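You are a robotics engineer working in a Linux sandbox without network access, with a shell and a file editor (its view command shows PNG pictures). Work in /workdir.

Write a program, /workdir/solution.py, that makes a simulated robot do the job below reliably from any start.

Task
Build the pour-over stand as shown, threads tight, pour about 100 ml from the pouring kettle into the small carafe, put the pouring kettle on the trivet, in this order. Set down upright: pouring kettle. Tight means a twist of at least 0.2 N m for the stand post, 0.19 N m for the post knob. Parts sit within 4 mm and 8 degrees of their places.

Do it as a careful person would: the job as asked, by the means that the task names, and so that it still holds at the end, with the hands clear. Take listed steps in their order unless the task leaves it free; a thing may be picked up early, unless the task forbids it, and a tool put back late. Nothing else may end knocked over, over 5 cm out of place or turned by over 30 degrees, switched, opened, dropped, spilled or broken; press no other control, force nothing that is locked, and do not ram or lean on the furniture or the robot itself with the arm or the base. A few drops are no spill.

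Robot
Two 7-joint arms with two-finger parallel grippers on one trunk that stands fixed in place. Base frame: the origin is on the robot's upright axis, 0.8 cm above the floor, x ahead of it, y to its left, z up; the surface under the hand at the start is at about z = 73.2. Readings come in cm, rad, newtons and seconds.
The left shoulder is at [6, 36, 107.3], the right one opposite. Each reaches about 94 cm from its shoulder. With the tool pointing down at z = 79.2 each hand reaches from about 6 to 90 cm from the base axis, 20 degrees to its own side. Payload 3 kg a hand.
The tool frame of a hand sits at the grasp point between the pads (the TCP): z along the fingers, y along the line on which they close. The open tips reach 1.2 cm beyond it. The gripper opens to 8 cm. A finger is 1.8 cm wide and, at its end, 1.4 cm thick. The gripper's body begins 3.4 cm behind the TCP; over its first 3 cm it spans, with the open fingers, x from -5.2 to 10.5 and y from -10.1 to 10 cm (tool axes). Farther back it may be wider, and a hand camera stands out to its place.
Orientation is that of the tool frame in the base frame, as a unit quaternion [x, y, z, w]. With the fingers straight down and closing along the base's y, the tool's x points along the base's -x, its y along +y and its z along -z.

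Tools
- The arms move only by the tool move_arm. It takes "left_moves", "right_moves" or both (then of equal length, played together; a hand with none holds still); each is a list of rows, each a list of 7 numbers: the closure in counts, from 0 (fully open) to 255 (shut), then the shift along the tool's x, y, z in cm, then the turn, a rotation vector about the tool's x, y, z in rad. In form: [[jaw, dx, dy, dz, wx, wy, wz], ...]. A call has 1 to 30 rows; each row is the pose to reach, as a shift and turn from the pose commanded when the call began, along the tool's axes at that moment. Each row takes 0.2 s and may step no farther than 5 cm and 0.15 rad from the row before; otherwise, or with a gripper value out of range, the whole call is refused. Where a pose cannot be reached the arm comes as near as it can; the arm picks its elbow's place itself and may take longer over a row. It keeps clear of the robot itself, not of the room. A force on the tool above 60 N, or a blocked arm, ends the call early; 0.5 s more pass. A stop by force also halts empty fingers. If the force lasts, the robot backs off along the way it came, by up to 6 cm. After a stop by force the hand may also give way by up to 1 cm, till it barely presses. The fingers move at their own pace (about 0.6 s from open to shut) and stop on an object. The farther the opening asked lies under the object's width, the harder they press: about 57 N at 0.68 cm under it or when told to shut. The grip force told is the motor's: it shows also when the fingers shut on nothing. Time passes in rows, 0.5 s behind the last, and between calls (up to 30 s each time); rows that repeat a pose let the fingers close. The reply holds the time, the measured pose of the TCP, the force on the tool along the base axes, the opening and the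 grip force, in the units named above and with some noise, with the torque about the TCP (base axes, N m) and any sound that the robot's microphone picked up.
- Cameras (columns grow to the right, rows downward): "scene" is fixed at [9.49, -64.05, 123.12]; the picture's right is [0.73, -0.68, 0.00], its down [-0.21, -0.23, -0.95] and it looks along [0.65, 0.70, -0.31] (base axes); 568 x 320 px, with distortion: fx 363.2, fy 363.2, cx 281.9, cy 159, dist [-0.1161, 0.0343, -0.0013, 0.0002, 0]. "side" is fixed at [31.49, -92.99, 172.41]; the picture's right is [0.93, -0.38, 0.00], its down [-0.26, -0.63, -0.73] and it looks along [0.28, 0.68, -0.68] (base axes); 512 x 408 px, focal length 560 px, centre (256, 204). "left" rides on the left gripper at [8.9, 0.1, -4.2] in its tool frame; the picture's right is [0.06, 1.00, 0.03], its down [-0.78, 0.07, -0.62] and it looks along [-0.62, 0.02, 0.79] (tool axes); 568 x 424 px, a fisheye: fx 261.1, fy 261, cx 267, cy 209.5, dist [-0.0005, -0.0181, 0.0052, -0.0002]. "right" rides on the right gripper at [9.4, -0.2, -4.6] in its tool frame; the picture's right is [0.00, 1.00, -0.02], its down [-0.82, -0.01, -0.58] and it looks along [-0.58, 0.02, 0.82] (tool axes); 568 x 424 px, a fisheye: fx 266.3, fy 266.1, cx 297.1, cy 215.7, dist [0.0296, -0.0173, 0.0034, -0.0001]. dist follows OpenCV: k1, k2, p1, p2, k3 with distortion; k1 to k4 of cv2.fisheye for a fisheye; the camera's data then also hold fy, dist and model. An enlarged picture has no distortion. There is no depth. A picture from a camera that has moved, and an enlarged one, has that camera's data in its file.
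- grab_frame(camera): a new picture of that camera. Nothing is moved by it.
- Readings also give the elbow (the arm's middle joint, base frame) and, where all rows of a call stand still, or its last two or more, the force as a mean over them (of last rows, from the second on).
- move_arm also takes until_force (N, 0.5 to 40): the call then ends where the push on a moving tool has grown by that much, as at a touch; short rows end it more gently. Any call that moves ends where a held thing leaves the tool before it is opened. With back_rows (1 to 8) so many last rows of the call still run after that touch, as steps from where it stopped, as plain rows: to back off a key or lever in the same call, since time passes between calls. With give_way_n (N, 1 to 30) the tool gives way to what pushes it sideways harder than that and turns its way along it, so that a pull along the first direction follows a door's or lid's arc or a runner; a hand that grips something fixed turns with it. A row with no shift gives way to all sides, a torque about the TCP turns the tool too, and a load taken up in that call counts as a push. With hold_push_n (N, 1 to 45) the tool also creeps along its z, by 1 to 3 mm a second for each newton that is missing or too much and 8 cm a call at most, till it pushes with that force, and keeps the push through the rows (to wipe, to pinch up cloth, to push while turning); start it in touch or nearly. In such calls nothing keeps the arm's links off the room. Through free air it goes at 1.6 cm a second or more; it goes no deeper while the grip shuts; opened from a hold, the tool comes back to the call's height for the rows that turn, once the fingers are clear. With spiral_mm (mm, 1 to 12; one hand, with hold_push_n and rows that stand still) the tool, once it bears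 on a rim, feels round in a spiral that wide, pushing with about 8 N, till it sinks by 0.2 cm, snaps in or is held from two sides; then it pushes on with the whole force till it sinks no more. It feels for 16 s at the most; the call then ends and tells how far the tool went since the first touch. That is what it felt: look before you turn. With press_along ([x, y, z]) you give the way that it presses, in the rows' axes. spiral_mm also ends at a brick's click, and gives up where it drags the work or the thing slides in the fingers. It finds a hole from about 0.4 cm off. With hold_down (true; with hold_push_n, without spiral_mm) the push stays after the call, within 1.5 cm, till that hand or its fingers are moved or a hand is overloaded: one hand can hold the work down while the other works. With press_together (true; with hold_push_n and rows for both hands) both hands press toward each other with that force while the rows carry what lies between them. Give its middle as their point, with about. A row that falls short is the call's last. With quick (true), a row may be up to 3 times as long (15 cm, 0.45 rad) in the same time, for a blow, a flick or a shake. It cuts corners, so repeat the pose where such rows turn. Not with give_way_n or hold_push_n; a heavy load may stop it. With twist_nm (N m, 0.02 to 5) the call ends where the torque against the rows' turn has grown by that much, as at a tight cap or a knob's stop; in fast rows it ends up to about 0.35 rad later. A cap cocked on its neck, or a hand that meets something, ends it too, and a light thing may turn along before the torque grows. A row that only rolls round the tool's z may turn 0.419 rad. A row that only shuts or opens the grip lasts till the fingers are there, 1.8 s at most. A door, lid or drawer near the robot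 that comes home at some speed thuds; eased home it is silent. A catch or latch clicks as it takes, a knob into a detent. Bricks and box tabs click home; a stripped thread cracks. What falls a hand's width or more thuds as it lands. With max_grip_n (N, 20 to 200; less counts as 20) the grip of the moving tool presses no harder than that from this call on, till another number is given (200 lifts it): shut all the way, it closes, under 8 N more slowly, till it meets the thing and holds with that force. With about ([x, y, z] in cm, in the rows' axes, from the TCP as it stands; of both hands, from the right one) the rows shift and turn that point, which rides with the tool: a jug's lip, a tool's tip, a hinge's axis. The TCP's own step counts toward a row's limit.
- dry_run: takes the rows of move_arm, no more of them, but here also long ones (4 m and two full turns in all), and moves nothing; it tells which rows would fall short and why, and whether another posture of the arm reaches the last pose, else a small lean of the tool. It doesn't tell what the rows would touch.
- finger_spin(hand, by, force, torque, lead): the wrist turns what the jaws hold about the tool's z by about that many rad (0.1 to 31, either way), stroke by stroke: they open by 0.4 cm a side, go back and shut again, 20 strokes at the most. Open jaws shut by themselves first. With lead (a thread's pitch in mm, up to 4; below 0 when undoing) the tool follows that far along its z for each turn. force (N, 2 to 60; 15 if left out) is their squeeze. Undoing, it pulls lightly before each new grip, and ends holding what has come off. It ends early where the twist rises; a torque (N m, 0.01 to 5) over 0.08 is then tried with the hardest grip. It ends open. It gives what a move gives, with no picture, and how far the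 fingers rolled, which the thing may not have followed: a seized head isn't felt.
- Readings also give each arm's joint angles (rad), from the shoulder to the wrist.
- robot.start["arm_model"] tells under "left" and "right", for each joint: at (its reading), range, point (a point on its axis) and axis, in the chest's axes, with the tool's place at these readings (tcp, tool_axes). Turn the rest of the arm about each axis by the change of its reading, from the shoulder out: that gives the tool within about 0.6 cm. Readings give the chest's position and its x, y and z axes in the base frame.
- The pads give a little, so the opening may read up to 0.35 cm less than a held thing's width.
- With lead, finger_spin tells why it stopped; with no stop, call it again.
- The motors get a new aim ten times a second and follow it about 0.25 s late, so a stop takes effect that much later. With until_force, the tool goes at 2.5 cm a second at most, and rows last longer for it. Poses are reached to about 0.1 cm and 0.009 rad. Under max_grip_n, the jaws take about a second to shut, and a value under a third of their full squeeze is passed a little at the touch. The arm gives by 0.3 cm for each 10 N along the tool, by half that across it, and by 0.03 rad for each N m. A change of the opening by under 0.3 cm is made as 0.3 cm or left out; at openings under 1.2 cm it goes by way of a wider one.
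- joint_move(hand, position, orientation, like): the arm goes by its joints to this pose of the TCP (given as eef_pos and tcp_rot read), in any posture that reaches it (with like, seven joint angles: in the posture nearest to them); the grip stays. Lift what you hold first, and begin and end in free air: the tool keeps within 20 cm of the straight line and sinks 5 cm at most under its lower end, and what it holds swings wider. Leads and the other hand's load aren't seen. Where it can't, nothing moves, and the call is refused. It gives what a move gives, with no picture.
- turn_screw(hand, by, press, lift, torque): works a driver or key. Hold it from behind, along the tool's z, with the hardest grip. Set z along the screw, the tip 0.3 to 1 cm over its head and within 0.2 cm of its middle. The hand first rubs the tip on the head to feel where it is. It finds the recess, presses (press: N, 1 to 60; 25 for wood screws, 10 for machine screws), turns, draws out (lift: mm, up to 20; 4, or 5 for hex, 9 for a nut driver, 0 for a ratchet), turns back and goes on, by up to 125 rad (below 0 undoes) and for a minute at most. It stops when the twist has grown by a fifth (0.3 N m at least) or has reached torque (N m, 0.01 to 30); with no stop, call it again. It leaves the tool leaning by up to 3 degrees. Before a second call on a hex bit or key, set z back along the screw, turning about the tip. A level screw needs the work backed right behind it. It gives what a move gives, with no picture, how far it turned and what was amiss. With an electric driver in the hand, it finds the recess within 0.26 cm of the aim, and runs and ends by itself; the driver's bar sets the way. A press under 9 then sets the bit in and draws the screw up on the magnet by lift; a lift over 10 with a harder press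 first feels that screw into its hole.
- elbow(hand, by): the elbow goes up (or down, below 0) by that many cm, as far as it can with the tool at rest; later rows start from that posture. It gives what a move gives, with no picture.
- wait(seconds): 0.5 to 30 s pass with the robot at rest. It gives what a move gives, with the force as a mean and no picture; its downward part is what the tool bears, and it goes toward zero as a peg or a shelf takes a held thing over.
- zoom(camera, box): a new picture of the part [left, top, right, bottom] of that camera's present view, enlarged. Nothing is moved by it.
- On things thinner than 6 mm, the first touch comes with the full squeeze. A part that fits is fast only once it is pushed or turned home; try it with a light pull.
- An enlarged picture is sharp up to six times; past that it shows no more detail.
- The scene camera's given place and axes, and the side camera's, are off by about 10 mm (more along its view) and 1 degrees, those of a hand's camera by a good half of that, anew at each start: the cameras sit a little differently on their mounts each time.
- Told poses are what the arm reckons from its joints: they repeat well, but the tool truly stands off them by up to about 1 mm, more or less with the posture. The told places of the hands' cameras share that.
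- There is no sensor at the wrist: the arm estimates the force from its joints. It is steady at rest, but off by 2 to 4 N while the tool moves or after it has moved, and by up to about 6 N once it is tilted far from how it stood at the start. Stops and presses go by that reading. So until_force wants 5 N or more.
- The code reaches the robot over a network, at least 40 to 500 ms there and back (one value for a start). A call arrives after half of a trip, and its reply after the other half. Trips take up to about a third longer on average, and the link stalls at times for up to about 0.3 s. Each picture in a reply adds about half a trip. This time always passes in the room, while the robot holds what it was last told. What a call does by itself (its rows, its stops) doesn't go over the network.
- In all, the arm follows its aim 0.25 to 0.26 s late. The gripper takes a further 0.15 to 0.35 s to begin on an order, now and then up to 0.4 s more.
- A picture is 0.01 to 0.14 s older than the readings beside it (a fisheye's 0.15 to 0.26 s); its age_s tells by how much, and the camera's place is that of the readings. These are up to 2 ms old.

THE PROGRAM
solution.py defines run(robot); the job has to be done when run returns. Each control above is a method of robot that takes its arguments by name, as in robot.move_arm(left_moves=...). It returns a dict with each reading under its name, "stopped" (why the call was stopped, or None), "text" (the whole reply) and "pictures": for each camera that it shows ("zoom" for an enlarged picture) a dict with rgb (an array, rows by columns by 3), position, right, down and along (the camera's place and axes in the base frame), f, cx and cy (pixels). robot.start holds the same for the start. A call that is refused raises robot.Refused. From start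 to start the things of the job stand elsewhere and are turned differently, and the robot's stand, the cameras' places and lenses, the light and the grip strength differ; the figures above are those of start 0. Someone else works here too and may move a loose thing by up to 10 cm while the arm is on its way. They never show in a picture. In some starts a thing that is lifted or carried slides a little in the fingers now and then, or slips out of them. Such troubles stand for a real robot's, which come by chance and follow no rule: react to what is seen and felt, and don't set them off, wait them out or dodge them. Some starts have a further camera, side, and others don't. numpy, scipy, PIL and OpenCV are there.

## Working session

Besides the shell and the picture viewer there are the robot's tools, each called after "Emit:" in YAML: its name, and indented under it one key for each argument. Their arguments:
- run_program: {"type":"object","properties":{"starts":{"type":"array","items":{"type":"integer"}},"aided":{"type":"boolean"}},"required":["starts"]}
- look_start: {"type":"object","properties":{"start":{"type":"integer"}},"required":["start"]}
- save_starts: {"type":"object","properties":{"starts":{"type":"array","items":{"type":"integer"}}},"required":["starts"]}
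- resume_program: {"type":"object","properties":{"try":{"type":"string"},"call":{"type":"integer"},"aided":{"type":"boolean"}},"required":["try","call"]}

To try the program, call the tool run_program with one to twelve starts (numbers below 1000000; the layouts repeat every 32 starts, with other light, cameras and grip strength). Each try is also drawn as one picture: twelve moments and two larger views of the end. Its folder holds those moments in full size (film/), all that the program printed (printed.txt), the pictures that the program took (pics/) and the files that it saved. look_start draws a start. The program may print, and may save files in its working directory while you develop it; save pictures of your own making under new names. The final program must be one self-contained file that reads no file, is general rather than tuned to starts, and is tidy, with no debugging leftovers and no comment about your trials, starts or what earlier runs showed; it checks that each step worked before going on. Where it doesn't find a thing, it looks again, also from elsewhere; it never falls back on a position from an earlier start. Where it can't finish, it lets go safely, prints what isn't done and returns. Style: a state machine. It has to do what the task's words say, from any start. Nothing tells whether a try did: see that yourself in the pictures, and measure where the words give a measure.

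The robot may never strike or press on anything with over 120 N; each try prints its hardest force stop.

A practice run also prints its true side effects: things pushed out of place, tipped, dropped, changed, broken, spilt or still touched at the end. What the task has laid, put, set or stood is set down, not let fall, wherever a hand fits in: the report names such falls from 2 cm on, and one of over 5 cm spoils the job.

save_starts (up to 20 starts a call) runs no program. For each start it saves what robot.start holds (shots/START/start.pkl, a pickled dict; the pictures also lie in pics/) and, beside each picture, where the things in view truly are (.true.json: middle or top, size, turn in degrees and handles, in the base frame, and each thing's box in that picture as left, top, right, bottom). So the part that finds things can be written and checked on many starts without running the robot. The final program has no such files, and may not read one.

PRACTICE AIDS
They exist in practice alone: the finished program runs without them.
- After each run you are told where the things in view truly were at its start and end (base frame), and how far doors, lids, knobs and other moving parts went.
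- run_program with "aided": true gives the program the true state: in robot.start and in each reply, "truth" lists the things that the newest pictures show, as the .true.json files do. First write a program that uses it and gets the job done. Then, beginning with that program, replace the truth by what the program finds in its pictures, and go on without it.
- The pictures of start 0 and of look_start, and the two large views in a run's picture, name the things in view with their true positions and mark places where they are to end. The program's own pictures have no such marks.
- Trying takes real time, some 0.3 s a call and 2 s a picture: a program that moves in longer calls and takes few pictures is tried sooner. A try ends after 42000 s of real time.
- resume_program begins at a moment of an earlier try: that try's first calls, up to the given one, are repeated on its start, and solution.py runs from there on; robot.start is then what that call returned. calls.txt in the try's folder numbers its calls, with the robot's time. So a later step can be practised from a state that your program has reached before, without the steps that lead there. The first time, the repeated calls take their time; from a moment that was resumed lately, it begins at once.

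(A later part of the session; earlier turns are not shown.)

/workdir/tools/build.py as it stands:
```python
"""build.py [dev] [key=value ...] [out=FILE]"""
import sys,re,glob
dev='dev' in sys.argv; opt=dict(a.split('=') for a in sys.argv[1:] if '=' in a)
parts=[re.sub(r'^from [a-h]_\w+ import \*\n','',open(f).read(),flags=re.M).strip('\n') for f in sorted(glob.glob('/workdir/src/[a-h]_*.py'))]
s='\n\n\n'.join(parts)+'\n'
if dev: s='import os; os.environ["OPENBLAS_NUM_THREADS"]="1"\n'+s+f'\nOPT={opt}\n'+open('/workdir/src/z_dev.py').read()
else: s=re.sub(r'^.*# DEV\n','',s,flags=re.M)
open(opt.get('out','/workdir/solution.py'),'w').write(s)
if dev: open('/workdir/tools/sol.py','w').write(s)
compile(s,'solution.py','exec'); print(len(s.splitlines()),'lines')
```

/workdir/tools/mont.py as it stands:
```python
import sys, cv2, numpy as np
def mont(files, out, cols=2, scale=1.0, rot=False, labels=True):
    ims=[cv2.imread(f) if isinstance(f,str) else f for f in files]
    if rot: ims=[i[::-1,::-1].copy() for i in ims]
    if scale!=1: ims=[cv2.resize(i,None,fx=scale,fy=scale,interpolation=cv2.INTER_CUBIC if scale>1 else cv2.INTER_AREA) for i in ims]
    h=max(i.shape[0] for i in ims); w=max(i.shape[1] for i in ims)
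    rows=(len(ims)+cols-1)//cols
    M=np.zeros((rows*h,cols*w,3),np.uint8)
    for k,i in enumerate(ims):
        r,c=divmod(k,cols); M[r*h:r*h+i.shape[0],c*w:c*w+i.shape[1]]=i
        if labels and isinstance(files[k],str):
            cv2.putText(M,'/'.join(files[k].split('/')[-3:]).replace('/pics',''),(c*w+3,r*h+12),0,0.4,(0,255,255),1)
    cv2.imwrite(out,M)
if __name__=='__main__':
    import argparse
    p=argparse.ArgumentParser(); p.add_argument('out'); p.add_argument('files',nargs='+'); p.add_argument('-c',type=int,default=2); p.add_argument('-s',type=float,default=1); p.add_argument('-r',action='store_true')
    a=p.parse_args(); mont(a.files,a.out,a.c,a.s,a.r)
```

View /workdir/tmp/a.png

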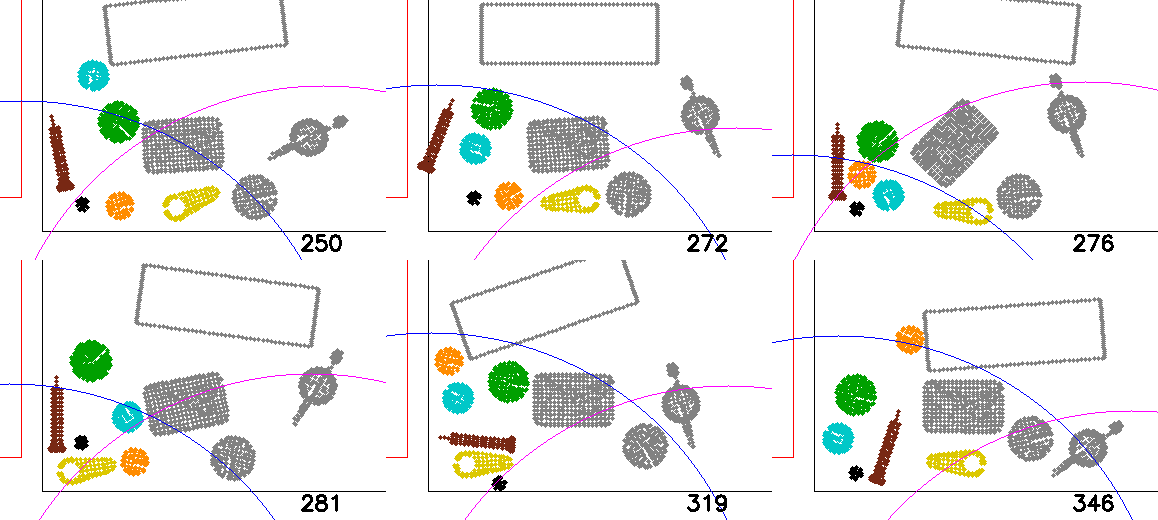

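```bash
cd /workdir && rm -rf tmp/src_076 && cp -r src tmp/src_076 && python tools/build.py && python tools/lint.py; wc -l solution.py; grep -c "DEV\|dev(" solution.py; awk 'length>120' solution.py | head; grep "^368\|^377" tmp/sim_d.txt | cut -c1-250
```

```text
2173 lines
2173 lines
unused: ['_', '__post_init__', 'aim', 'check', 'let_go', 'park', 'pick', 'plan', 'screw', 'survey']
  local likeliest {'score'}
  local contour {'eye'}
  local patches {'eye'}
lines >120: 0 >130: 0 max 120
dev words: []
2173 solution.py
0
368 cork:R1.9 (PLAN: no way was found to take the carafe) (PLAN: no way was found to take the carafe) TROUBLE | swing 6 cpu 14
377 base:Rv(20)0.0 cork:R4.1 cara:R1.6 (PLAN: no way was found to take the post) (PLAN: no way was found to take the post) TROUBLE | swing 19 cpu 9
```

Emit:
run_program:
  starts: [310,312,313,314,320,321,322,323,324,325]

```text
start 310: the program ran to its end; ended at 987 s after 552 calls; force stops 0; side effects: none; picture: runs/076_start310/film.png
truly, at the start (base frame, cm): cork pad middle [63.0, -16.4, 74.7], turned 72.0 degrees; small carafe middle [75.6, -18.3, 80.1], turned -134.0 degrees; brass arm middle [50.5, -31.3, 75.0], turned -113.0 degrees; cone dripper middle [71.0, -26.9, 77.6], turned -37.0 degrees; stand post middle [70.3, -6.2, 75.2], turned 157.0 degrees; post knob middle [82.7, -27.5, 74.9], turned -176.0 degrees; pouring kettle middle [48.0, -63.3, 79.1], turned 14.0 degrees; trivet top [43.0, -46.3, 74.7], turned 128.0 degrees; trivet middle [43.0, -46.3, 74.4], turned -142.0 degrees
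truly, at the end (base frame, cm): cork pad middle [59.6, -43.6, 76.1], turned 49.0 degrees; small carafe middle [59.5, -43.5, 82.6], turned -171.0 degrees; brass arm middle [62.0, -40.4, 91.5], turned -127.0 degrees; cone dripper middle [59.6, -43.6, 92.9], turned -131.0 degrees; stand post middle [65.2, -36.1, 84.7], turned 124.0 degrees; post knob middle [65.2, -36.1, 93.4], turned 155.0 degrees; pouring kettle middle [42.4, -46.1, 79.9], turned -30.0 degrees; trivet top [43.0, -46.3, 74.7], turned 128.0 degrees
truly, parts that move: sample box inner wall turns from 90 (shut) to 0 (open) degrees: -0 at the start, -0 to -0 on the way, -0 at the end; sample box wall top turns from 90 (shut) to 0 (open) degrees: -0 at the start, -0 to -0 on the way, -0 at the end; sample box left front ear turns from 90 (shut) to 0 (open) degrees: -0 at the start, -0 to -0 on the way, -0 at the end; sample box front wall turns from 90 (shut) to 0 (open) degrees: -0 at the start, -0 to -0 on the way, -0 at the end; sink unit cupboard door turns from 0 (shut) to 94 (open) degrees: 0 at the start, 0 to 0 on the way, 0 at the end; sample box right front ear turns from 90 (shut) to 0 (open) degrees: -0 at the start, -0 to -0 on the way, -0 at the end
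All done; the carafe holds about 103 ml.

start 312: the program ran to its end; ended at 1231 s after 632 calls; force stops 0; side effects: none; picture: runs/076_start312/film.png
truly, at the start (base frame, cm): cork pad middle [57.6, 7.9, 75.4], turned -149.0 degrees; small carafe middle [59.0, 27.1, 80.9], turned -121.0 degrees; brass arm middle [61.6, -6.4, 75.7], turned -67.0 degrees; cone dripper middle [69.0, 24.4, 78.3], turned -1.0 degrees; stand post middle [82.1, 6.7, 76.1], turned -50.0 degrees; post knob middle [60.0, 18.8, 75.7], turned 133.0 degrees; pouring kettle middle [87.2, -24.9, 79.8], turned 129.0 degrees; trivet top [68.3, -20.0, 75.5], turned 176.0 degrees
truly, at the end (base frame, cm): cork pad middle [74.7, -2.9, 76.8], turned 173.0 degrees; small carafe middle [74.9, -2.9, 83.4], turned -39.0 degrees; brass arm middle [72.4, 0.2, 92.2], turned -54.0 degrees; cone dripper middle [74.6, -3.0, 93.6], turned -40.0 degrees; stand post middle [69.2, 4.5, 85.5], turned -119.0 degrees; post knob middle [69.2, 4.5, 94.2], turned 52.0 degrees; pouring kettle middle [68.5, -20.6, 80.6], turned 105.0 degrees; trivet top [68.3, -20.0, 75.5], turned 176.0 degrees
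truly, parts that move: sample box inner wall turns from 90 (shut) to 0 (open) degrees: -0 at the start, -0 to -0 on the way, -0 at the end; sample box wall top turns from 90 (shut) to 0 (open) degrees: -0 at the start, -0 to -0 on the way, -0 at the end; sample box front wall turns from 90 (shut) to 0 (open) degrees: -0 at the start, -0 to -0 on the way, -0 at the end; sample box right front ear turns from 90 (shut) to 0 (open) degrees: -0 at the start, -0 to -0 on the way, -0 at the end; sample box left front ear turns from 90 (shut) to 0 (open) degrees: -0 at the start, -0 to -0 on the way, -0 at the end; sample box right side turns from 90 (shut) to 0 (open) degrees: -0 at the start, -0 to -0 on the way, -0 at the end
Trouble in PICK: the carafe is not where it was
All done; the carafe holds about 100 ml.

start 313: the program ran to its end; ended at 1044 s after 618 calls; force stops 1, the hardest at 60 N; side effects: none; picture: runs/076_start313/film.png
truly, at the start (base frame, cm): cork pad middle [67.6, 4.1, 74.0], turned -100.0 degrees; small carafe middle [92.9, 13.2, 79.5], turned 81.0 degrees; brass arm middle [64.8, -8.5, 74.3], turned -113.0 degrees; cone dripper middle [78.7, 7.3, 76.9], turned 146.0 degrees; stand post middle [64.9, 12.8, 82.3], turned -119.0 degrees; post knob middle [66.7, 21.7, 74.3], turned 159.0 degrees; pouring kettle middle [77.8, -34.7, 78.5], turned 129.0 degrees; trivet top [61.1, -25.3, 74.1], turned -175.0 degrees
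truly, at the end (base frame, cm): cork pad middle [75.0, -13.0, 75.4], turned -132.0 degrees; small carafe middle [75.1, -13.0, 82.0], turned 64.0 degrees; brass arm middle [76.3, -9.3, 90.9], turned -106.0 degrees; cone dripper middle [75.2, -13.1, 92.2], turned 131.0 degrees; stand post middle [77.8, -4.1, 84.1], turned -88.0 degrees; post knob middle [77.8, -4.1, 92.8], turned 120.0 degrees; pouring kettle middle [61.5, -24.8, 79.3], turned -131.0 degrees; trivet top [61.1, -25.3, 74.1], turned -175.0 degrees
truly, parts that move: sample box inner wall turns from 90 (shut) to 0 (open) degrees: -0 at the start, -0 to -0 on the way, -0 at the end; sample box wall top turns from 90 (shut) to 0 (open) degrees: -0 at the start, -0 to -0 on the way, -0 at the end; sample box front wall turns from 90 (shut) to 0 (open) degrees: -0 at the start, -0 to -0 on the way, -0 at the end; sample box left front ear turns from 90 (shut) to 0 (open) degrees: -0 at the start, -0 to -0 on the way, -0 at the end; sample box right front ear turns from 90 (shut) to 0 (open) degrees: -0 at the start, -0 to -0 on the way, -0 at the end; sample box right side turns from 90 (shut) to 0 (open) degrees: -0 at the start, -0 to -0 on the way, -0 at the end
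Trouble in LIFT: the post has left the fingers
All done; the carafe holds about 103 ml.

start 314: the program ran to its end; ended at 985 s after 577 calls; force stops 0; side effects: none; picture: runs/076_start314/film.png
truly, at the start (base frame, cm): cork pad middle [61.9, 18.1, 74.9], turned -76.0 degrees; small carafe middle [88.9, 1.8, 80.3], turned -72.0 degrees; brass arm middle [56.1, -2.5, 75.2], turned -100.0 degrees; cone dripper middle [78.9, 12.4, 77.7], turned 160.0 degrees; stand post middle [60.8, 28.3, 75.6], turned -178.0 degrees; post knob middle [57.7, 13.4, 75.1], turned -66.0 degrees; pouring kettle middle [79.0, -29.4, 79.3], turned -20.0 degrees; trivet top [60.8, -17.6, 74.9], turned -172.0 degrees
truly, at the end (base frame, cm): cork pad middle [68.0, -7.2, 76.3], turned -121.0 degrees; small carafe middle [68.0, -7.4, 82.8], turned -57.0 degrees; brass arm middle [70.7, -4.6, 91.7], turned -135.0 degrees; cone dripper middle [68.0, -7.2, 93.0], turned 143.0 degrees; stand post middle [74.6, -0.8, 84.9], turned -75.0 degrees; post knob middle [74.5, -0.8, 93.6], turned -107.0 degrees; pouring kettle middle [61.6, -17.5, 80.1], turned -180.0 degrees; trivet top [60.8, -17.6, 74.9], turned -172.0 degrees
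truly, parts that move: sample box inner wall turns from 90 (shut) to 0 (open) degrees: -0 at the start, -0 to -0 on the way, -0 at the end; sample box wall top turns from 90 (shut) to 0 (open) degrees: -0 at the start, -0 to -0 on the way, -0 at the end; sample box left front ear turns from 90 (shut) to 0 (open) degrees: -0 at the start, -0 to -0 on the way, -0 at the end; sample box front wall turns from 90 (shut) to 0 (open) degrees: -0 at the start, -0 to -0 on the way, -0 at the end; sample box right front ear turns from 90 (shut) to 0 (open) degrees: -0 at the start, -0 to -0 on the way, -0 at the end; sample box right side turns from 90 (shut) to 0 (open) degrees: -0 at the start, -0 to -0 on the way, -0 at the end; sample box left side turns from 90 (shut) to 0 (open) degrees: -0 at the start, -0 to -0 on the way, -0 at the end
All done; the carafe holds about 99 ml.

start 320: the program ran to its end; ended at 1095 s after 562 calls; force stops 0; side effects: none; picture: runs/076_start320/film.png
truly, at the start (base frame, cm): cork pad middle [62.5, 13.9, 73.9], turned -75.0 degrees; small carafe middle [70.0, 16.1, 79.3], turned -132.0 degrees; brass arm middle [59.6, -2.7, 74.2], turned 116.0 degrees; cone dripper middle [81.8, 12.9, 76.7], turned -177.0 degrees; stand post middle [62.5, 27.8, 74.6], turned -170.0 degrees; post knob middle [58.8, 20.1, 74.1], turned -63.0 degrees; pouring kettle middle [76.2, -31.9, 78.3], turned -170.0 degrees; trivet top [71.3, -19.2, 73.9], turned 174.0 degrees
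truly, at the end (base frame, cm): cork pad middle [77.1, -4.1, 75.3], turned -26.0 degrees; small carafe middle [77.0, -4.1, 81.8], turned -144.0 degrees; brass arm middle [74.2, -1.5, 90.7], turned -41.0 degrees; cone dripper middle [77.0, -4.1, 92.0], turned 144.0 degrees; stand post middle [70.1, 2.0, 83.9], turned -99.0 degrees; post knob middle [70.1, 2.0, 92.6], turned -40.0 degrees; pouring kettle middle [72.0, -19.1, 79.1], turned -165.0 degrees; trivet top [71.3, -19.2, 73.9], turned 174.0 degrees
truly, parts that move: sample box inner wall turns from 90 (shut) to 0 (open) degrees: -0 at the start, -0 to -0 on the way, -0 at the end; sample box wall top turns from 90 (shut) to 0 (open) degrees: -0 at the start, -0 to -0 on the way, -0 at the end; sample box front wall turns from 90 (shut) to 0 (open) degrees: -0 at the start, -0 to -0 on the way, -0 at the end; sample box right front ear turns from 90 (shut) to 0 (open) degrees: -0 at the start, -0 to -0 on the way, -0 at the end; sample box left front ear turns from 90 (shut) to 0 (open) degrees: -0 at the start, -0 to -0 on the way, -0 at the end; sample box right side turns from 90 (shut) to 0 (open) degrees: -0 at the start, -0 to -0 on the way, -0 at the end
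Trouble in PICK: the brass arm has been moved
All done; the carafe holds about 101 ml.

start 321: the program ran to its end; ended at 1006 s after 591 calls; force stops 0; side effects: none; picture: runs/076_start321/film.png
truly, at the start (base frame, cm): cork pad middle [66.8, 25.3, 73.9], turned -93.0 degrees; small carafe middle [73.5, 40.3, 79.4], turned -32.0 degrees; brass arm middle [67.0, 9.7, 74.2], turned -76.0 degrees; cone dripper middle [89.3, 29.6, 76.8], turned -49.0 degrees; stand post middle [72.3, 32.6, 74.7], turned 141.0 degrees; post knob middle [60.7, 35.6, 74.2], turned 170.0 degrees; pouring kettle middle [79.8, -18.2, 78.4], turned -162.0 degrees; trivet top [71.8, -7.5, 74.0], turned -155.0 degrees
truly, at the end (base frame, cm): cork pad middle [83.6, 8.4, 75.3], turned -124.0 degrees; small carafe middle [83.4, 8.3, 81.9], turned -147.0 degrees; brass arm middle [82.1, 12.1, 90.7], turned -66.0 degrees; cone dripper middle [83.6, 8.6, 92.1], turned -88.0 degrees; stand post middle [79.9, 17.1, 84.0], turned -155.0 degrees; post knob middle [79.9, 17.1, 92.7], turned 140.0 degrees; pouring kettle middle [72.5, -7.0, 79.2], turned -136.0 degrees; trivet top [71.8, -7.5, 74.0], turned -155.0 degrees
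truly, parts that move: sample box inner wall turns from 90 (shut) to 0 (open) degrees: -0 at the start, -0 to -0 on the way, -0 at the end; sample box wall top turns from 90 (shut) to 0 (open) degrees: -0 at the start, -0 to -0 on the way, -0 at the end; sample box front wall turns from 90 (shut) to 0 (open) degrees: -0 at the start, -0 to -0 on the way, -0 at the end; sample box right front ear turns from 90 (shut) to 0 (open) degrees: -0 at the start, -0 to -0 on the way, -0 at the end; sample box left front ear turns from 90 (shut) to 0 (open) degrees: -0 at the start, -0 to -0 on the way, -0 at the end; sample box right side turns from 90 (shut) to 0 (open) degrees: -0 at the start, -0 to -0 on the way, -0 at the end
Trouble in SEAT: the cork pad did not come to rest in its place
All done; the carafe holds about 107 ml.

start 322: the program ran to its end; ended at 1102 s after 566 calls; force stops 0; side effects: none; picture: runs/076_start322/film.png
truly, at the start (base frame, cm): cork pad middle [81.1, 22.1, 75.1], turned 99.0 degrees; small carafe middle [71.6, 21.5, 80.6], turned -105.0 degrees; brass arm middle [60.2, 0.7, 75.4], turned -90.0 degrees; cone dripper middle [81.3, 12.2, 78.0], turned 119.0 degrees; stand post middle [61.4, 26.7, 75.7], turned 152.0 degrees; post knob middle [58.4, 12.8, 75.4], turned -38.0 degrees; pouring kettle middle [81.5, -25.2, 79.5], turned 174.0 degrees; trivet top [61.4, -20.0, 75.1], turned -160.0 degrees
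truly, at the end (base frame, cm): cork pad middle [71.6, -8.1, 76.5], turned -159.0 degrees; small carafe middle [71.6, -8.1, 83.1], turned 11.0 degrees; brass arm middle [72.0, -4.2, 91.9], turned -93.0 degrees; cone dripper middle [71.8, -8.1, 93.3], turned 83.0 degrees; stand post middle [72.3, 1.2, 85.2], turned -85.0 degrees; post knob middle [72.3, 1.1, 93.9], turned -16.0 degrees; pouring kettle middle [62.0, -19.6, 80.3], turned -150.0 degrees; trivet top [61.4, -20.0, 75.1], turned -160.0 degrees
truly, parts that move: sample box inner wall turns from 90 (shut) to 0 (open) degrees: -0 at the start, -0 to -0 on the way, -0 at the end; sample box wall top turns from 90 (shut) to 0 (open) degrees: -0 at the start, -0 to -0 on the way, -0 at the end; sample box left front ear turns from 90 (shut) to 0 (open) degrees: -0 at the start, -0 to -0 on the way, -0 at the end; sample box front wall turns from 90 (shut) to 0 (open) degrees: -0 at the start, -0 to -0 on the way, -0 at the end; sample box right front ear turns from 90 (shut) to 0 (open) degrees: -0 at the start, -0 to -0 on the way, -0 at the end; sample box right side turns from 90 (shut) to 0 (open) degrees: -0 at the start, -0 to -0 on the way, -0 at the end
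All done; the carafe holds about 98 ml.

start 323: the program ran to its end; ended at 959 s after 507 calls; force stops 0; side effects: none; picture: runs/076_start323/film.png
truly, at the start (base frame, cm): cork pad middle [64.7, 41.9, 75.6], turned 124.0 degrees; small carafe middle [67.3, 27.8, 81.0], turned 48.0 degrees; brass arm middle [61.8, 12.7, 75.9], turned -87.0 degrees; cone dripper middle [74.9, 44.2, 78.4], turned -90.0 degrees; stand post middle [52.2, 42.1, 76.2], turned 61.0 degrees; post knob middle [54.9, 34.0, 75.8], turned -155.0 degrees; pouring kettle middle [79.1, -12.0, 80.0], turned 114.0 degrees; trivet top [63.7, -2.0, 75.6], turned -179.0 degrees; trivet middle [63.7, -2.0, 75.3], turned -89.0 degrees
truly, at the end (base frame, cm): cork pad middle [74.5, 11.4, 77.0], turned 117.0 degrees; small carafe middle [74.6, 11.4, 83.5], turned 12.0 degrees; brass arm middle [73.9, 15.2, 92.4], turned -80.0 degrees; cone dripper middle [74.6, 11.5, 93.8], turned 158.0 degrees; stand post middle [73.0, 20.5, 85.6], turned -133.0 degrees; post knob middle [73.0, 20.5, 94.3], turned 172.0 degrees; pouring kettle middle [64.3, -2.4, 80.8], turned 136.0 degrees; trivet top [63.7, -2.0, 75.6], turned -179.0 degrees
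truly, parts that move: sample box inner wall turns from 90 (shut) to 0 (open) degrees: -0 at the start, -0 to -0 on the way, -0 at the end; sample box wall top turns from 90 (shut) to 0 (open) degrees: -0 at the start, -0 to -0 on the way, -0 at the end; sample box front wall turns from 90 (shut) to 0 (open) degrees: -0 at the start, -0 to -0 on the way, -0 at the end; sample box left front ear turns from 90 (shut) to 0 (open) degrees: -0 at the start, -0 to -0 on the way, -0 at the end; sink unit cupboard door turns from 0 (shut) to 94 (open) degrees: 0 at the start, 0 to 0 on the way, 0 at the end; sample box right front ear turns from 90 (shut) to 0 (open) degrees: -0 at the start, -0 to -0 on the way, -0 at the end; sample box right side turns from 90 (shut) to 0 (open) degrees: -0 at the start, -0 to -0 on the way, -0 at the end
All done; the carafe holds about 97 ml.

start 324: the program ran to its end; ended at 1106 s after 473 calls; force stops 0; side effects: none; picture: runs/076_start324/film.png
truly, at the start (base frame, cm): cork pad middle [67.6, 12.4, 75.4], turned -108.0 degrees; small carafe middle [70.7, 28.1, 80.9], turned 95.0 degrees; brass arm middle [62.8, -1.1, 75.7], turned -106.0 degrees; cone dripper middle [84.6, 13.7, 78.3], turned -122.0 degrees; stand post middle [75.3, 14.8, 76.1], turned -38.0 degrees; post knob middle [82.7, 25.7, 75.7], turned -4.0 degrees; pouring kettle middle [72.4, -28.9, 79.8], turned -35.0 degrees; trivet top [62.1, -15.0, 75.4], turned -178.0 degrees; trivet middle [62.1, -15.0, 75.1], turned -88.0 degrees
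truly, at the end (base frame, cm): cork pad middle [75.9, -5.0, 76.8], turned -140.0 degrees; small carafe middle [75.9, -4.8, 83.4], turned 19.0 degrees; brass arm middle [61.2, -0.8, 75.7], turned 60.0 degrees; cone dripper middle [56.8, -28.8, 78.3], turned -122.0 degrees; stand post middle [82.8, 24.2, 76.1], turned 73.0 degrees; post knob middle [83.0, 26.8, 75.7], turned 0.0 degrees; pouring kettle middle [72.4, -28.9, 79.8], turned -35.0 degrees; trivet top [62.1, -15.0, 75.4], turned -178.0 degrees
truly, parts that move: sample box inner wall turns from 90 (shut) to 0 (open) degrees: -0 at the start, -0 to -0 on the way, -0 at the end; sample box wall top turns from 90 (shut) to 0 (open) degrees: -0 at the start, -0 to -0 on the way, -0 at the end; sample box right front ear turns from 90 (shut) to 0 (open) degrees: -0 at the start, -0 to -0 on the way, -0 at the end; sample box left front ear turns from 90 (shut) to 0 (open) degrees: -0 at the start, -0 to -0 on the way, -0 at the end; sample box front wall turns from 90 (shut) to 0 (open) degrees: -0 at the start, -0 to -0 on the way, -0 at the end; sample box right side turns from 90 (shut) to 0 (open) degrees: -0 at the start, -0 to -0 on the way, -0 at the end
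Trouble in CARRY: the left hand did not arrive: stopped (left hand): the held thing left the tool; the commanded pose is now the measured one
Trouble in PLAN: no way was found to take the post
Trouble in AIM: the brass arm has turned in the fingers
Trouble in AIM: the brass arm has turned in the fingers
Trouble in PLAN: moving things about does not bring the post to its place
Trouble in PLAN: moving things about does not bring the post to its place
Trouble in PLAN: moving things about does not bring the post to its place
Trouble in PLAN: moving things about does not bring the post to its place
Not done: screw the post onto the base
Not done: put the brass arm on the post
Not done: screw the knob onto the post
Not done: set the dripper in the ring
Not done: pour 100 ml into the carafe
Not done: put the kettle on the trivet

start 325: the program ran to its end; ended at 467 s after 243 calls; force stops 0; side effects: none; picture: runs/076_start325/film.png
truly, at the start (base frame, cm): cork pad middle [59.7, 18.9, 74.9], turned -106.0 degrees; small carafe middle [61.8, 36.4, 80.3], turned -125.0 degrees; brass arm middle [56.7, 7.5, 75.2], turned -70.0 degrees; cone dripper middle [70.3, 22.7, 77.8], turned 102.0 degrees; stand post middle [84.2, 22.5, 75.6], turned 54.0 degrees; post knob middle [59.0, 26.8, 75.1], turned 11.0 degrees; pouring kettle middle [65.4, -24.3, 79.3], turned 9.0 degrees; trivet top [60.0, -9.5, 74.9], turned 167.0 degrees
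truly, at the end (base frame, cm): cork pad middle [59.7, 18.9, 74.9], turned -106.0 degrees; small carafe middle [61.8, 36.4, 80.3], turned -125.0 degrees; brass arm middle [56.7, 7.5, 75.2], turned -70.0 degrees; cone dripper middle [70.3, 22.7, 77.8], turned 102.0 degrees; stand post middle [84.2, 22.5, 75.6], turned 54.0 degrees; post knob middle [59.0, 26.8, 75.1], turned 11.0 degrees; pouring kettle middle [65.4, -24.3, 79.3], turned 9.0 degrees; trivet top [60.0, -9.5, 74.9], turned 167.0 degrees
truly, parts that move: sample box inner wall turns from 90 (shut) to 0 (open) degrees: -0 at the start, -0 to -0 on the way, -0 at the end; sample box wall top turns from 90 (shut) to 0 (open) degrees: -0 at the start, -0 to -0 on the way, -0 at the end; sample box front wall turns from 90 (shut) to 0 (open) degrees: -0 at the start, -0 to -0 on the way, -0 at the end; sample box left front ear turns from 90 (shut) to 0 (open) degrees: -0 at the start, -0 to -0 on the way, -0 at the end; sample box right front ear turns from 90 (shut) to 0 (open) degrees: -0 at the start, -0 to -0 on the way, -0 at the end
Trouble in SEARCH: the post was not found
Trouble in SEARCH: the post was not found
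Trouble in SEARCH: the post was not found
Trouble in SEARCH: the post was not found
Trouble in SEARCH: the post was not found
Trouble in SEARCH: the post was not found
Trouble in SEARCH: the post was not found
Trouble in SEARCH: the post was not found
Not done: lay the cork pad in the base
Not done: stand the carafe on the pad
Not done: screw the post onto the base
Not done: put the brass arm on the post
Not done: screw the knob onto the post
Not done: set the dripper in the ring
Not done: pour 100 ml into the carafe
Not done: put the kettle on the trivet
```

```bash
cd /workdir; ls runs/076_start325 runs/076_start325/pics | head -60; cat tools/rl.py
```

```text
runs/076_start325:
calls.txt
film
film.png
pics
printed.txt
solution.py

runs/076_start325/pics:
000_left.json
000_left.png
000_right.json
000_right.png
000_scene.json
000_scene.png
000_side.json
000_side.png
003_zoom.json
003_zoom.png
007_zoom.json
007_zoom.png
008_zoom.json
008_zoom.png
009_left.json
009_left.png
012_zoom.json
012_zoom.png
016_zoom.json
016_zoom.png
017_zoom.json
017_zoom.png
018_right.json
018_right.png
024_zoom.json
024_zoom.png
025_zoom.json
025_zoom.png
029_zoom.json
029_zoom.png
030_zoom.json
030_zoom.png
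036_zoom.json
036_zoom.png
038_zoom.json
038_zoom.png
041_zoom.json
041_zoom.png
042_zoom.json
042_zoom.png
050_zoom.json
050_zoom.png
055_zoom.json
055_zoom.png
060_zoom.json
060_zoom.png
066_zoom.json
066_zoom.png
071_zoom.json
071_zoom.png
076_zoom.json
"""helpers on recorded runs"""
import sys,glob; sys.path.insert(0,'/workdir/tools')
from sol import *
from mont import mont
def rundir(a): return os.path.basename(sorted(glob.glob('/workdir/runs/'+(a.replace(':','_start') if ':' in a else a+'*')))[0])
class Fake:
    Refused=KeyError
    def __init__(s,st): s.start=st
SH={}
def job_at(run,call=None,state=None,step=None):
    """the Job as it was at the (last) snapshot with this call no., or the first with that state/step"""
    snap=None
    for r in records(rundir(run)):
        if r[0]=='start': st=r[1]
        if r[0]=='snap' and (call is None or r[3]==call) and state in (None,r[2]['state']) and step in (None,*r[2]['job']['todo'][:1]):
            snap=r
            if state or step: break
    job=D.job=Job(Fake(st)); job.scene.shapes=SH.setdefault('s',job.scene.shapes); restore(job,snap[2]); return job
def pics(run,idx=None):
    Q={}
    for r in records(rundir(run)):
        if r[0]=='start': CH={s:Chain(r[1],s) for s in ('left','right')}; Q={s:r[1][s+'_joint angles'] for s in CH}
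        if r[0]=='call': Q={s:r[3].get(s+'_joint angles',Q[s]) for s in CH}
        if r[0]=='pic' and (idx is None or r[3] in idx):
            shot=dict(r[1],rgb=cv2.imdecode(r[1]['rgb'],1)); m=r[2]
            c=Camera.__new__(Camera); c.shot,c.told,c.mount=shot,m['told'],m['mount']
            o='left' if m['side']=='right' else 'right'; p=Picture(shot,c,m['gap'],CH[o].bulk(np.array([Q[o]]))); p.Q=Q; p.meta,p.idx=m,r[3]; yield p
def draw(p,pts,im,col=(255,0,255)):
    for u in p.project(pts):
        if np.all(abs(u)<2000): cv2.circle(im,tuple(int(round(v*8)) for v in u),4,col,-1,cv2.LINE_AA,3)
def overlay(p,items=None,plain=False):
    im=p.shot['rgb'][...,::-1].copy(); m=p.meta; S=SH.setdefault('s',None) or SH.update(s=build_shapes()) or SH['s']
    if items is None: items=list(m['poses'].items())+([(m['held'],m['tool']@m['hold'])] if m['held'] else [])
    for n,at in items*(not plain):
        X=apply(at,S[n].contour(apply(inverse(at),p.eye))[0]); draw(p,X[p.shows(X)],im)
    cv2.putText(im,'p%d %s'%(p.idx,m['state']),(5,22),0,.7,(0,255,255),2); return im
if __name__=='__main__':
    # rl.py RUN i,j,k cols scale [plain]
    idx=[int(v) for v in sys.argv[2].split(',')]
    mont([overlay(p,plain='plain' in sys.argv) for p in pics(sys.argv[1],idx)],'/workdir/tmp/a.png',int(sys.argv[3]),float(sys.argv[4]))
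```

View /workdir/runs/076_start325/film.png

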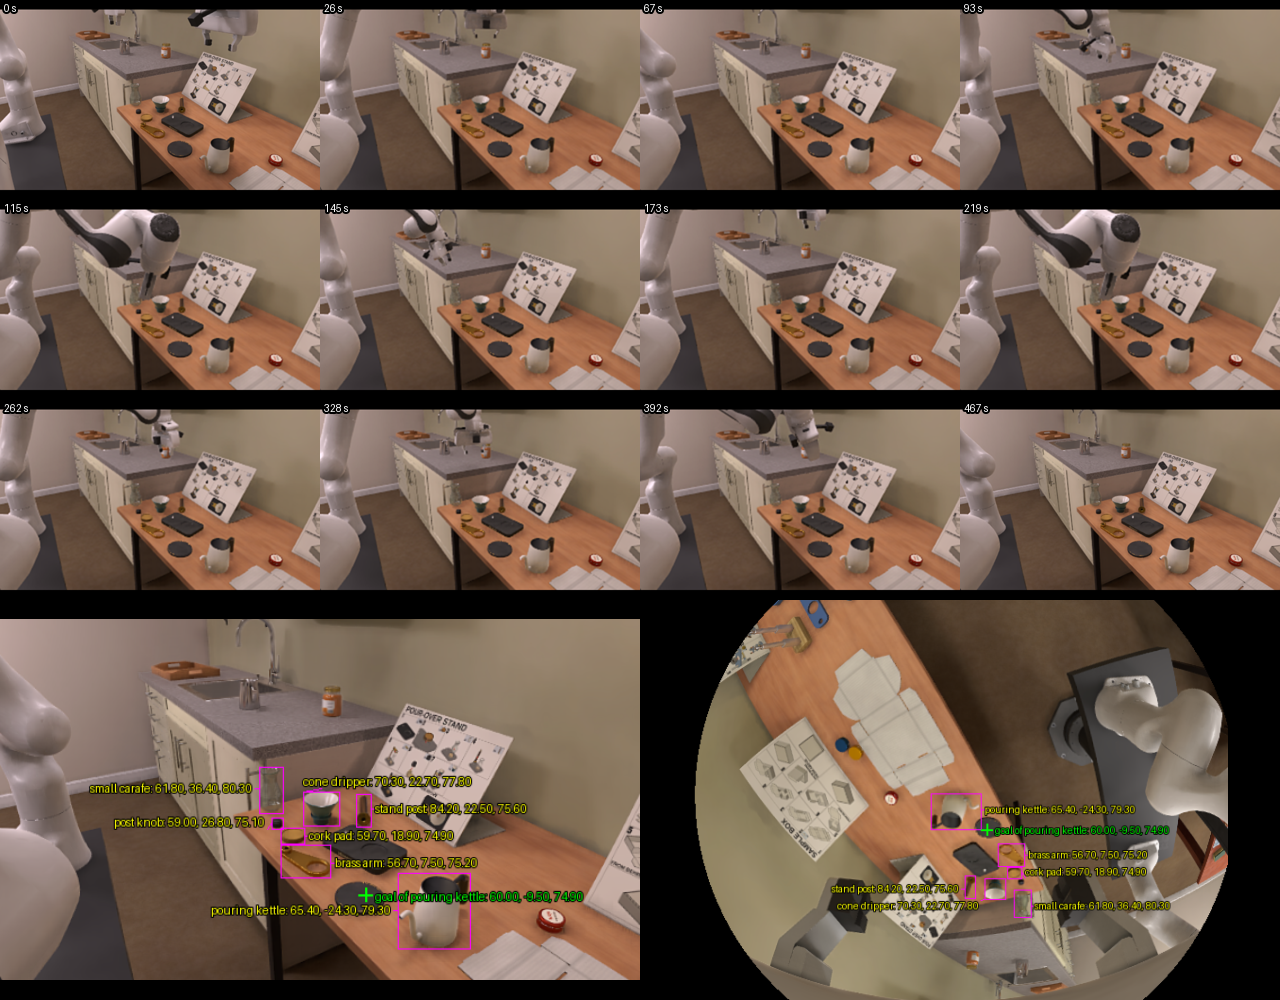

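```bash
cd /workdir && cat src/z_dev.py src/x_head.py tools/build.py | cut -c1-220; cd tools && python - <<'E'
import cv2
from mont import mont
d='/workdir/runs/076_start325/pics/'
mont([cv2.imread(d+f'{n:03d}_zoom.png') for n in (24,29,36,50,55,60)],'/workdir/tmp/a.png',3,0.7)
E
```

```text
# dev only: recorder, log and resume
import pickle, time, sys, os, traceback
np.set_printoptions(suppress=True, precision=2, linewidth=200)
TN = {'cork pad':'cork pad','carafe':'small carafe','brass arm':'brass arm','dripper':'cone dripper','post':'stand post','knob':'post knob','kettle':'pouring kettle','trivet':'trivet','base':'stand base'}
class D: log = None; rec = None; job = None; truth = {}; calls = 0; pic = -1; t = 0
def truth_error(name, at):
    t = D.truth.get(TN.get(name))
    return None if t is None else apply(at, D.job.scene.shapes[name].middle) - t['centre']
def dev(tag, **k):
    if D.log is None: return
    pickle.dump(('dev', tag, dict(k), D.pic), D.rec)
    if 'at' in k: k['err'] = truth_error(k['name'], k.pop('at'))
    print('   ', tag, 'p%d' % D.pic, *[f'{n}={np.round(v, 2) if isinstance(v, (float, np.ndarray, list)) else v}'.replace('name=', '') for n, v in k.items() if v is not None], file=D.log, flush=True)
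class Recorder:
    def __init__(s, robot): s.robot, s.start, s.Refused = robot, robot.start, robot.Refused
    def __getattr__(s, name):
        def call(**k):
            try: r = getattr(s.robot, name)(**k)
            except s.Refused as e: print('    REFUSED', name, e, file=D.log, flush=True); raise
            D.calls += 1; t0 = D.t; D.t = r.get('time_s', D.t); q = {a: b for a, b in r.items() if a != 'pictures'}
            for c, p in (r.get('pictures') or {}).items():
                D.pic += 1; D.truth = {t['name']: t for t in r.get('truth') or [] if 'centre' in t}
                h = D.job.hands[k['camera'] == 'right']; j = D.job
                pickle.dump(('pic', dict(p, rgb=cv2.imencode('.png', p['rgb'])[1]), dict(side=h.side, gap=h.gap, told=h.camera.told, mount=h.camera.mount, state=j.state.name, step=j.todo[:1], poses=dict(j.scene.poses), b
            pickle.dump(('call', name, k, q), D.rec); D.rec.flush()
            odd = {a: b for a, b in q.items() if 'out of reach' in a or 'stops so far' in a or 'sound' in a or 'heard' in a or a == 'fingers rolled'}
            if name == 'joint_move':
                e = abs(np.array(r[k['hand'] + '_joint angles']) - k['like']).max()
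                if e > 0.25: odd['posture off'] = round(e, 2)
            if odd or (r.get('stopped') and 'as much as was asked' not in r['stopped'] and 'torque grew' not in r['stopped']): print('    !', name, k.get('by', ''), (r.get('stopped') or '')[:130], odd, file=D.log, flush=
            return r
        return call
def snapshot(job):
    return dict(job={k: v for k, v in vars(job).items() if k not in ('robot', 'scene', 'hands', 'planner', 'finger_pictures', 'hand', 'shunned', 'empty', 'state', 'advance')}, state=job.state.name, hand=job.hands.index(j
                scene={k: v for k, v in vars(job.scene).items() if k != 'shapes'}, hands=[({k: v for k, v in vars(h).items() if k not in ('robot', 'chain', 'camera', 'reply', 'other')}, h.camera.mount, None) for h in job
def restore(job, s):
    vars(job).update(s['job']); vars(job.scene).update(s['scene']); job.state = State[s['state']]; job.hand = job.hands[s['hand']]
    for h, (v, m, c) in zip(job.hands, s['hands']): vars(h).update(v); h.camera.mount = m
def records(run):
    with open(f'/workdir/runs/{run}/rec.pkl', 'rb') as f:
        while True:
            try: yield pickle.load(f)
            except Exception: return
def run(robot):
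    D.log, D.rec = open('log.txt', 'w'), open('rec.pkl', 'wb'); rb = Recorder(robot); snap = None; D.t = robot.start['time_s']
    if D.t > 0:
        for r in [r for run in OPT['resume'].split(',') for r in records(run) if r[0] in ('start', 'snap')]:
            if r[0] == 'start': rb.start = r[1]
            if r[0] == 'snap' and r[1] <= D.t + 0.05 and (snap is None or r[1] > snap[1]): snap = r
    pickle.dump(('start', rb.start), D.rec)
    job = D.job = Job(rb)
    if snap: restore(job, snap[2]); D.calls = snap[3]; [h.note(robot.start) for h in job.hands]
    advance = job.advance
    def traced():
        pickle.dump(('snap', D.t, snapshot(job), D.calls), D.rec)
        D.bad = getattr(D, 'bad', 0) + (job.state is State.RECOVER)
        if D.bad > int(OPT.get('bad', 5)) or D.t > 2600 or OPT.get('until', '').replace('-', ' ') in (job.state.name, *job.todo[:1]): job.todo = []; return State.END
        print(job.state.name, job.todo[:1], job.hand.side, 'via' * (job.stops is not None), 'call', D.calls, 't', D.t, 'cpu %.0f' % time.process_time(), 'cost %.1f' % getattr(job.planner, 'last_cost', 0), file=D.log, flu
        n = job.troubles; s = advance()
        return s
    job.advance = traced
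    class Tee:
        def write(s, t): out.write(t); D.log.write(t)
        def flush(s): out.flush(); D.log.flush()
    out, sys.stdout = sys.stdout, Tee()
    if 'exp' in OPT: exec(open('/workdir/tmp/' + OPT['exp']).read(), globals()); job.run = lambda: exp(job)
    try: job.run(); print('poured %.0f' % job.poured, 'cpu %.0f' % time.process_time())
    except Exception: print(traceback.format_exc()[-900:])
    finally: sys.stdout = out; D.log.close(); D.rec.close()
from x_explore import *
H=lambda d:heading(np.radians(float(d)))
def down(p,cam=180): return frame(p,-UP,H(cam))
class E(X):
    def __init__(s,robot,start,h='left'):
        super().__init__(robot); s.setup(pickle.load(open(f'/workdir/shots/{start}/start.pkl','rb'))); s.h=h; s.T={}
    def truth(s,cam='scene'):
        s.T.update({t['name']:t for t in s.grab(cam)['truth'] if 'centre' in t}); return s.T
    def obs(s,p,r=5,*names,cam=None):
        q=s.zoom_at(cam or ('right' if s.h=='left' else 'left'),p,r); s.T.update({t['name']:t for t in q['truth'] if 'centre' in t})
        if names: print('   ',[(n,s.T[n]['centre'],s.T[n]['yaw'],s.T[n]['tilt'],s.T[n]['foot_top_z']) for n in names if n in s.T])
    def ok(s):
        if any('stops so far' in k or 'out of reach' in k for k in s.last): s.say(s.h,'ABORT'); raise SystemError(s.last['text'][-300:])
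    def to(s,T,**k): s.go(s.h,T,**k); s.ok()
    def pick(s,G,gap=8,back=6,up=10,**k):
        h=s.h; s.grip(h,gap); s.to(shift(z=up)@G@shift(z=-back)); s.to(G@shift(z=-back),step=1.5); s.to(G,step=1); s.still(h); s.say(h,'at'); s.grip(h,0,**k); s.say(h,'grip'); s.to(shift(z=3)@G,step=1); s.still(h); s.say
    def dry(s,*Ts):
        C=inverse(s.cmd[s.h]); t=s.r.dry_run(**{s.h+'_moves':[[0]+list(np.r_[place(C@q),rotvec(C@q)]) for q in Ts]})['text']; print('dry',t); return t.startswith('every')
    def jm(s,T,start=10):
        from e_kinematics import Chain
        c=Chain(pickle.load(open(f'/workdir/shots/{start}/start.pkl','rb')),s.h); q0=np.array(s.last[s.h+'_joint angles'])
        q,ok=c.solve(np.tile(T,(60,1,1)),np.random.default_rng(0).uniform(c.low,c.high,(60,7))*[.4,.5,.5,1,1,1,1])
        sc=np.minimum(c.slack(q),0.5)*10-norm(q-q0)*0.3+0.05*c.forward(q)[1][:,3,2]-100*~ok; q=q[np.argmax(sc)]; t=s.last['time_s']
        s.note(s.r.joint_move(hand=s.h,position=list(place(T)),orientation=list(Rotation.from_matrix(T[:3,:3]).as_quat()),like=list(q))); s.cmd[s.h]=T
        print('jm',np.round(q0,2),np.round(q,2),s.last[s.h+'_joint angles'],s.last['time_s']-t,np.round(apart(T,s.meas(s.h)),3))
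"""build.py [dev] [key=value ...] [out=FILE]"""
import sys,re,glob
dev='dev' in sys.argv; opt=dict(a.split('=') for a in sys.argv[1:] if '=' in a)
parts=[re.sub(r'^from [a-h]_\w+ import \*\n','',open(f).read(),flags=re.M).strip('\n') for f in sorted(glob.glob('/workdir/src/[a-h]_*.py'))]
s='\n\n\n'.join(parts)+'\n'
if dev: s='import os; os.environ["OPENBLAS_NUM_THREADS"]="1"\n'+s+f'\nOPT={opt}\n'+open('/workdir/src/z_dev.py').read()
else: s=re.sub(r'^.*# DEV\n','',s,flags=re.M)
open(opt.get('out','/workdir/solution.py'),'w').write(s)
if dev: open('/workdir/tools/sol.py','w').write(s)
compile(s,'solution.py','exec'); print(len(s.splitlines()),'lines')
```

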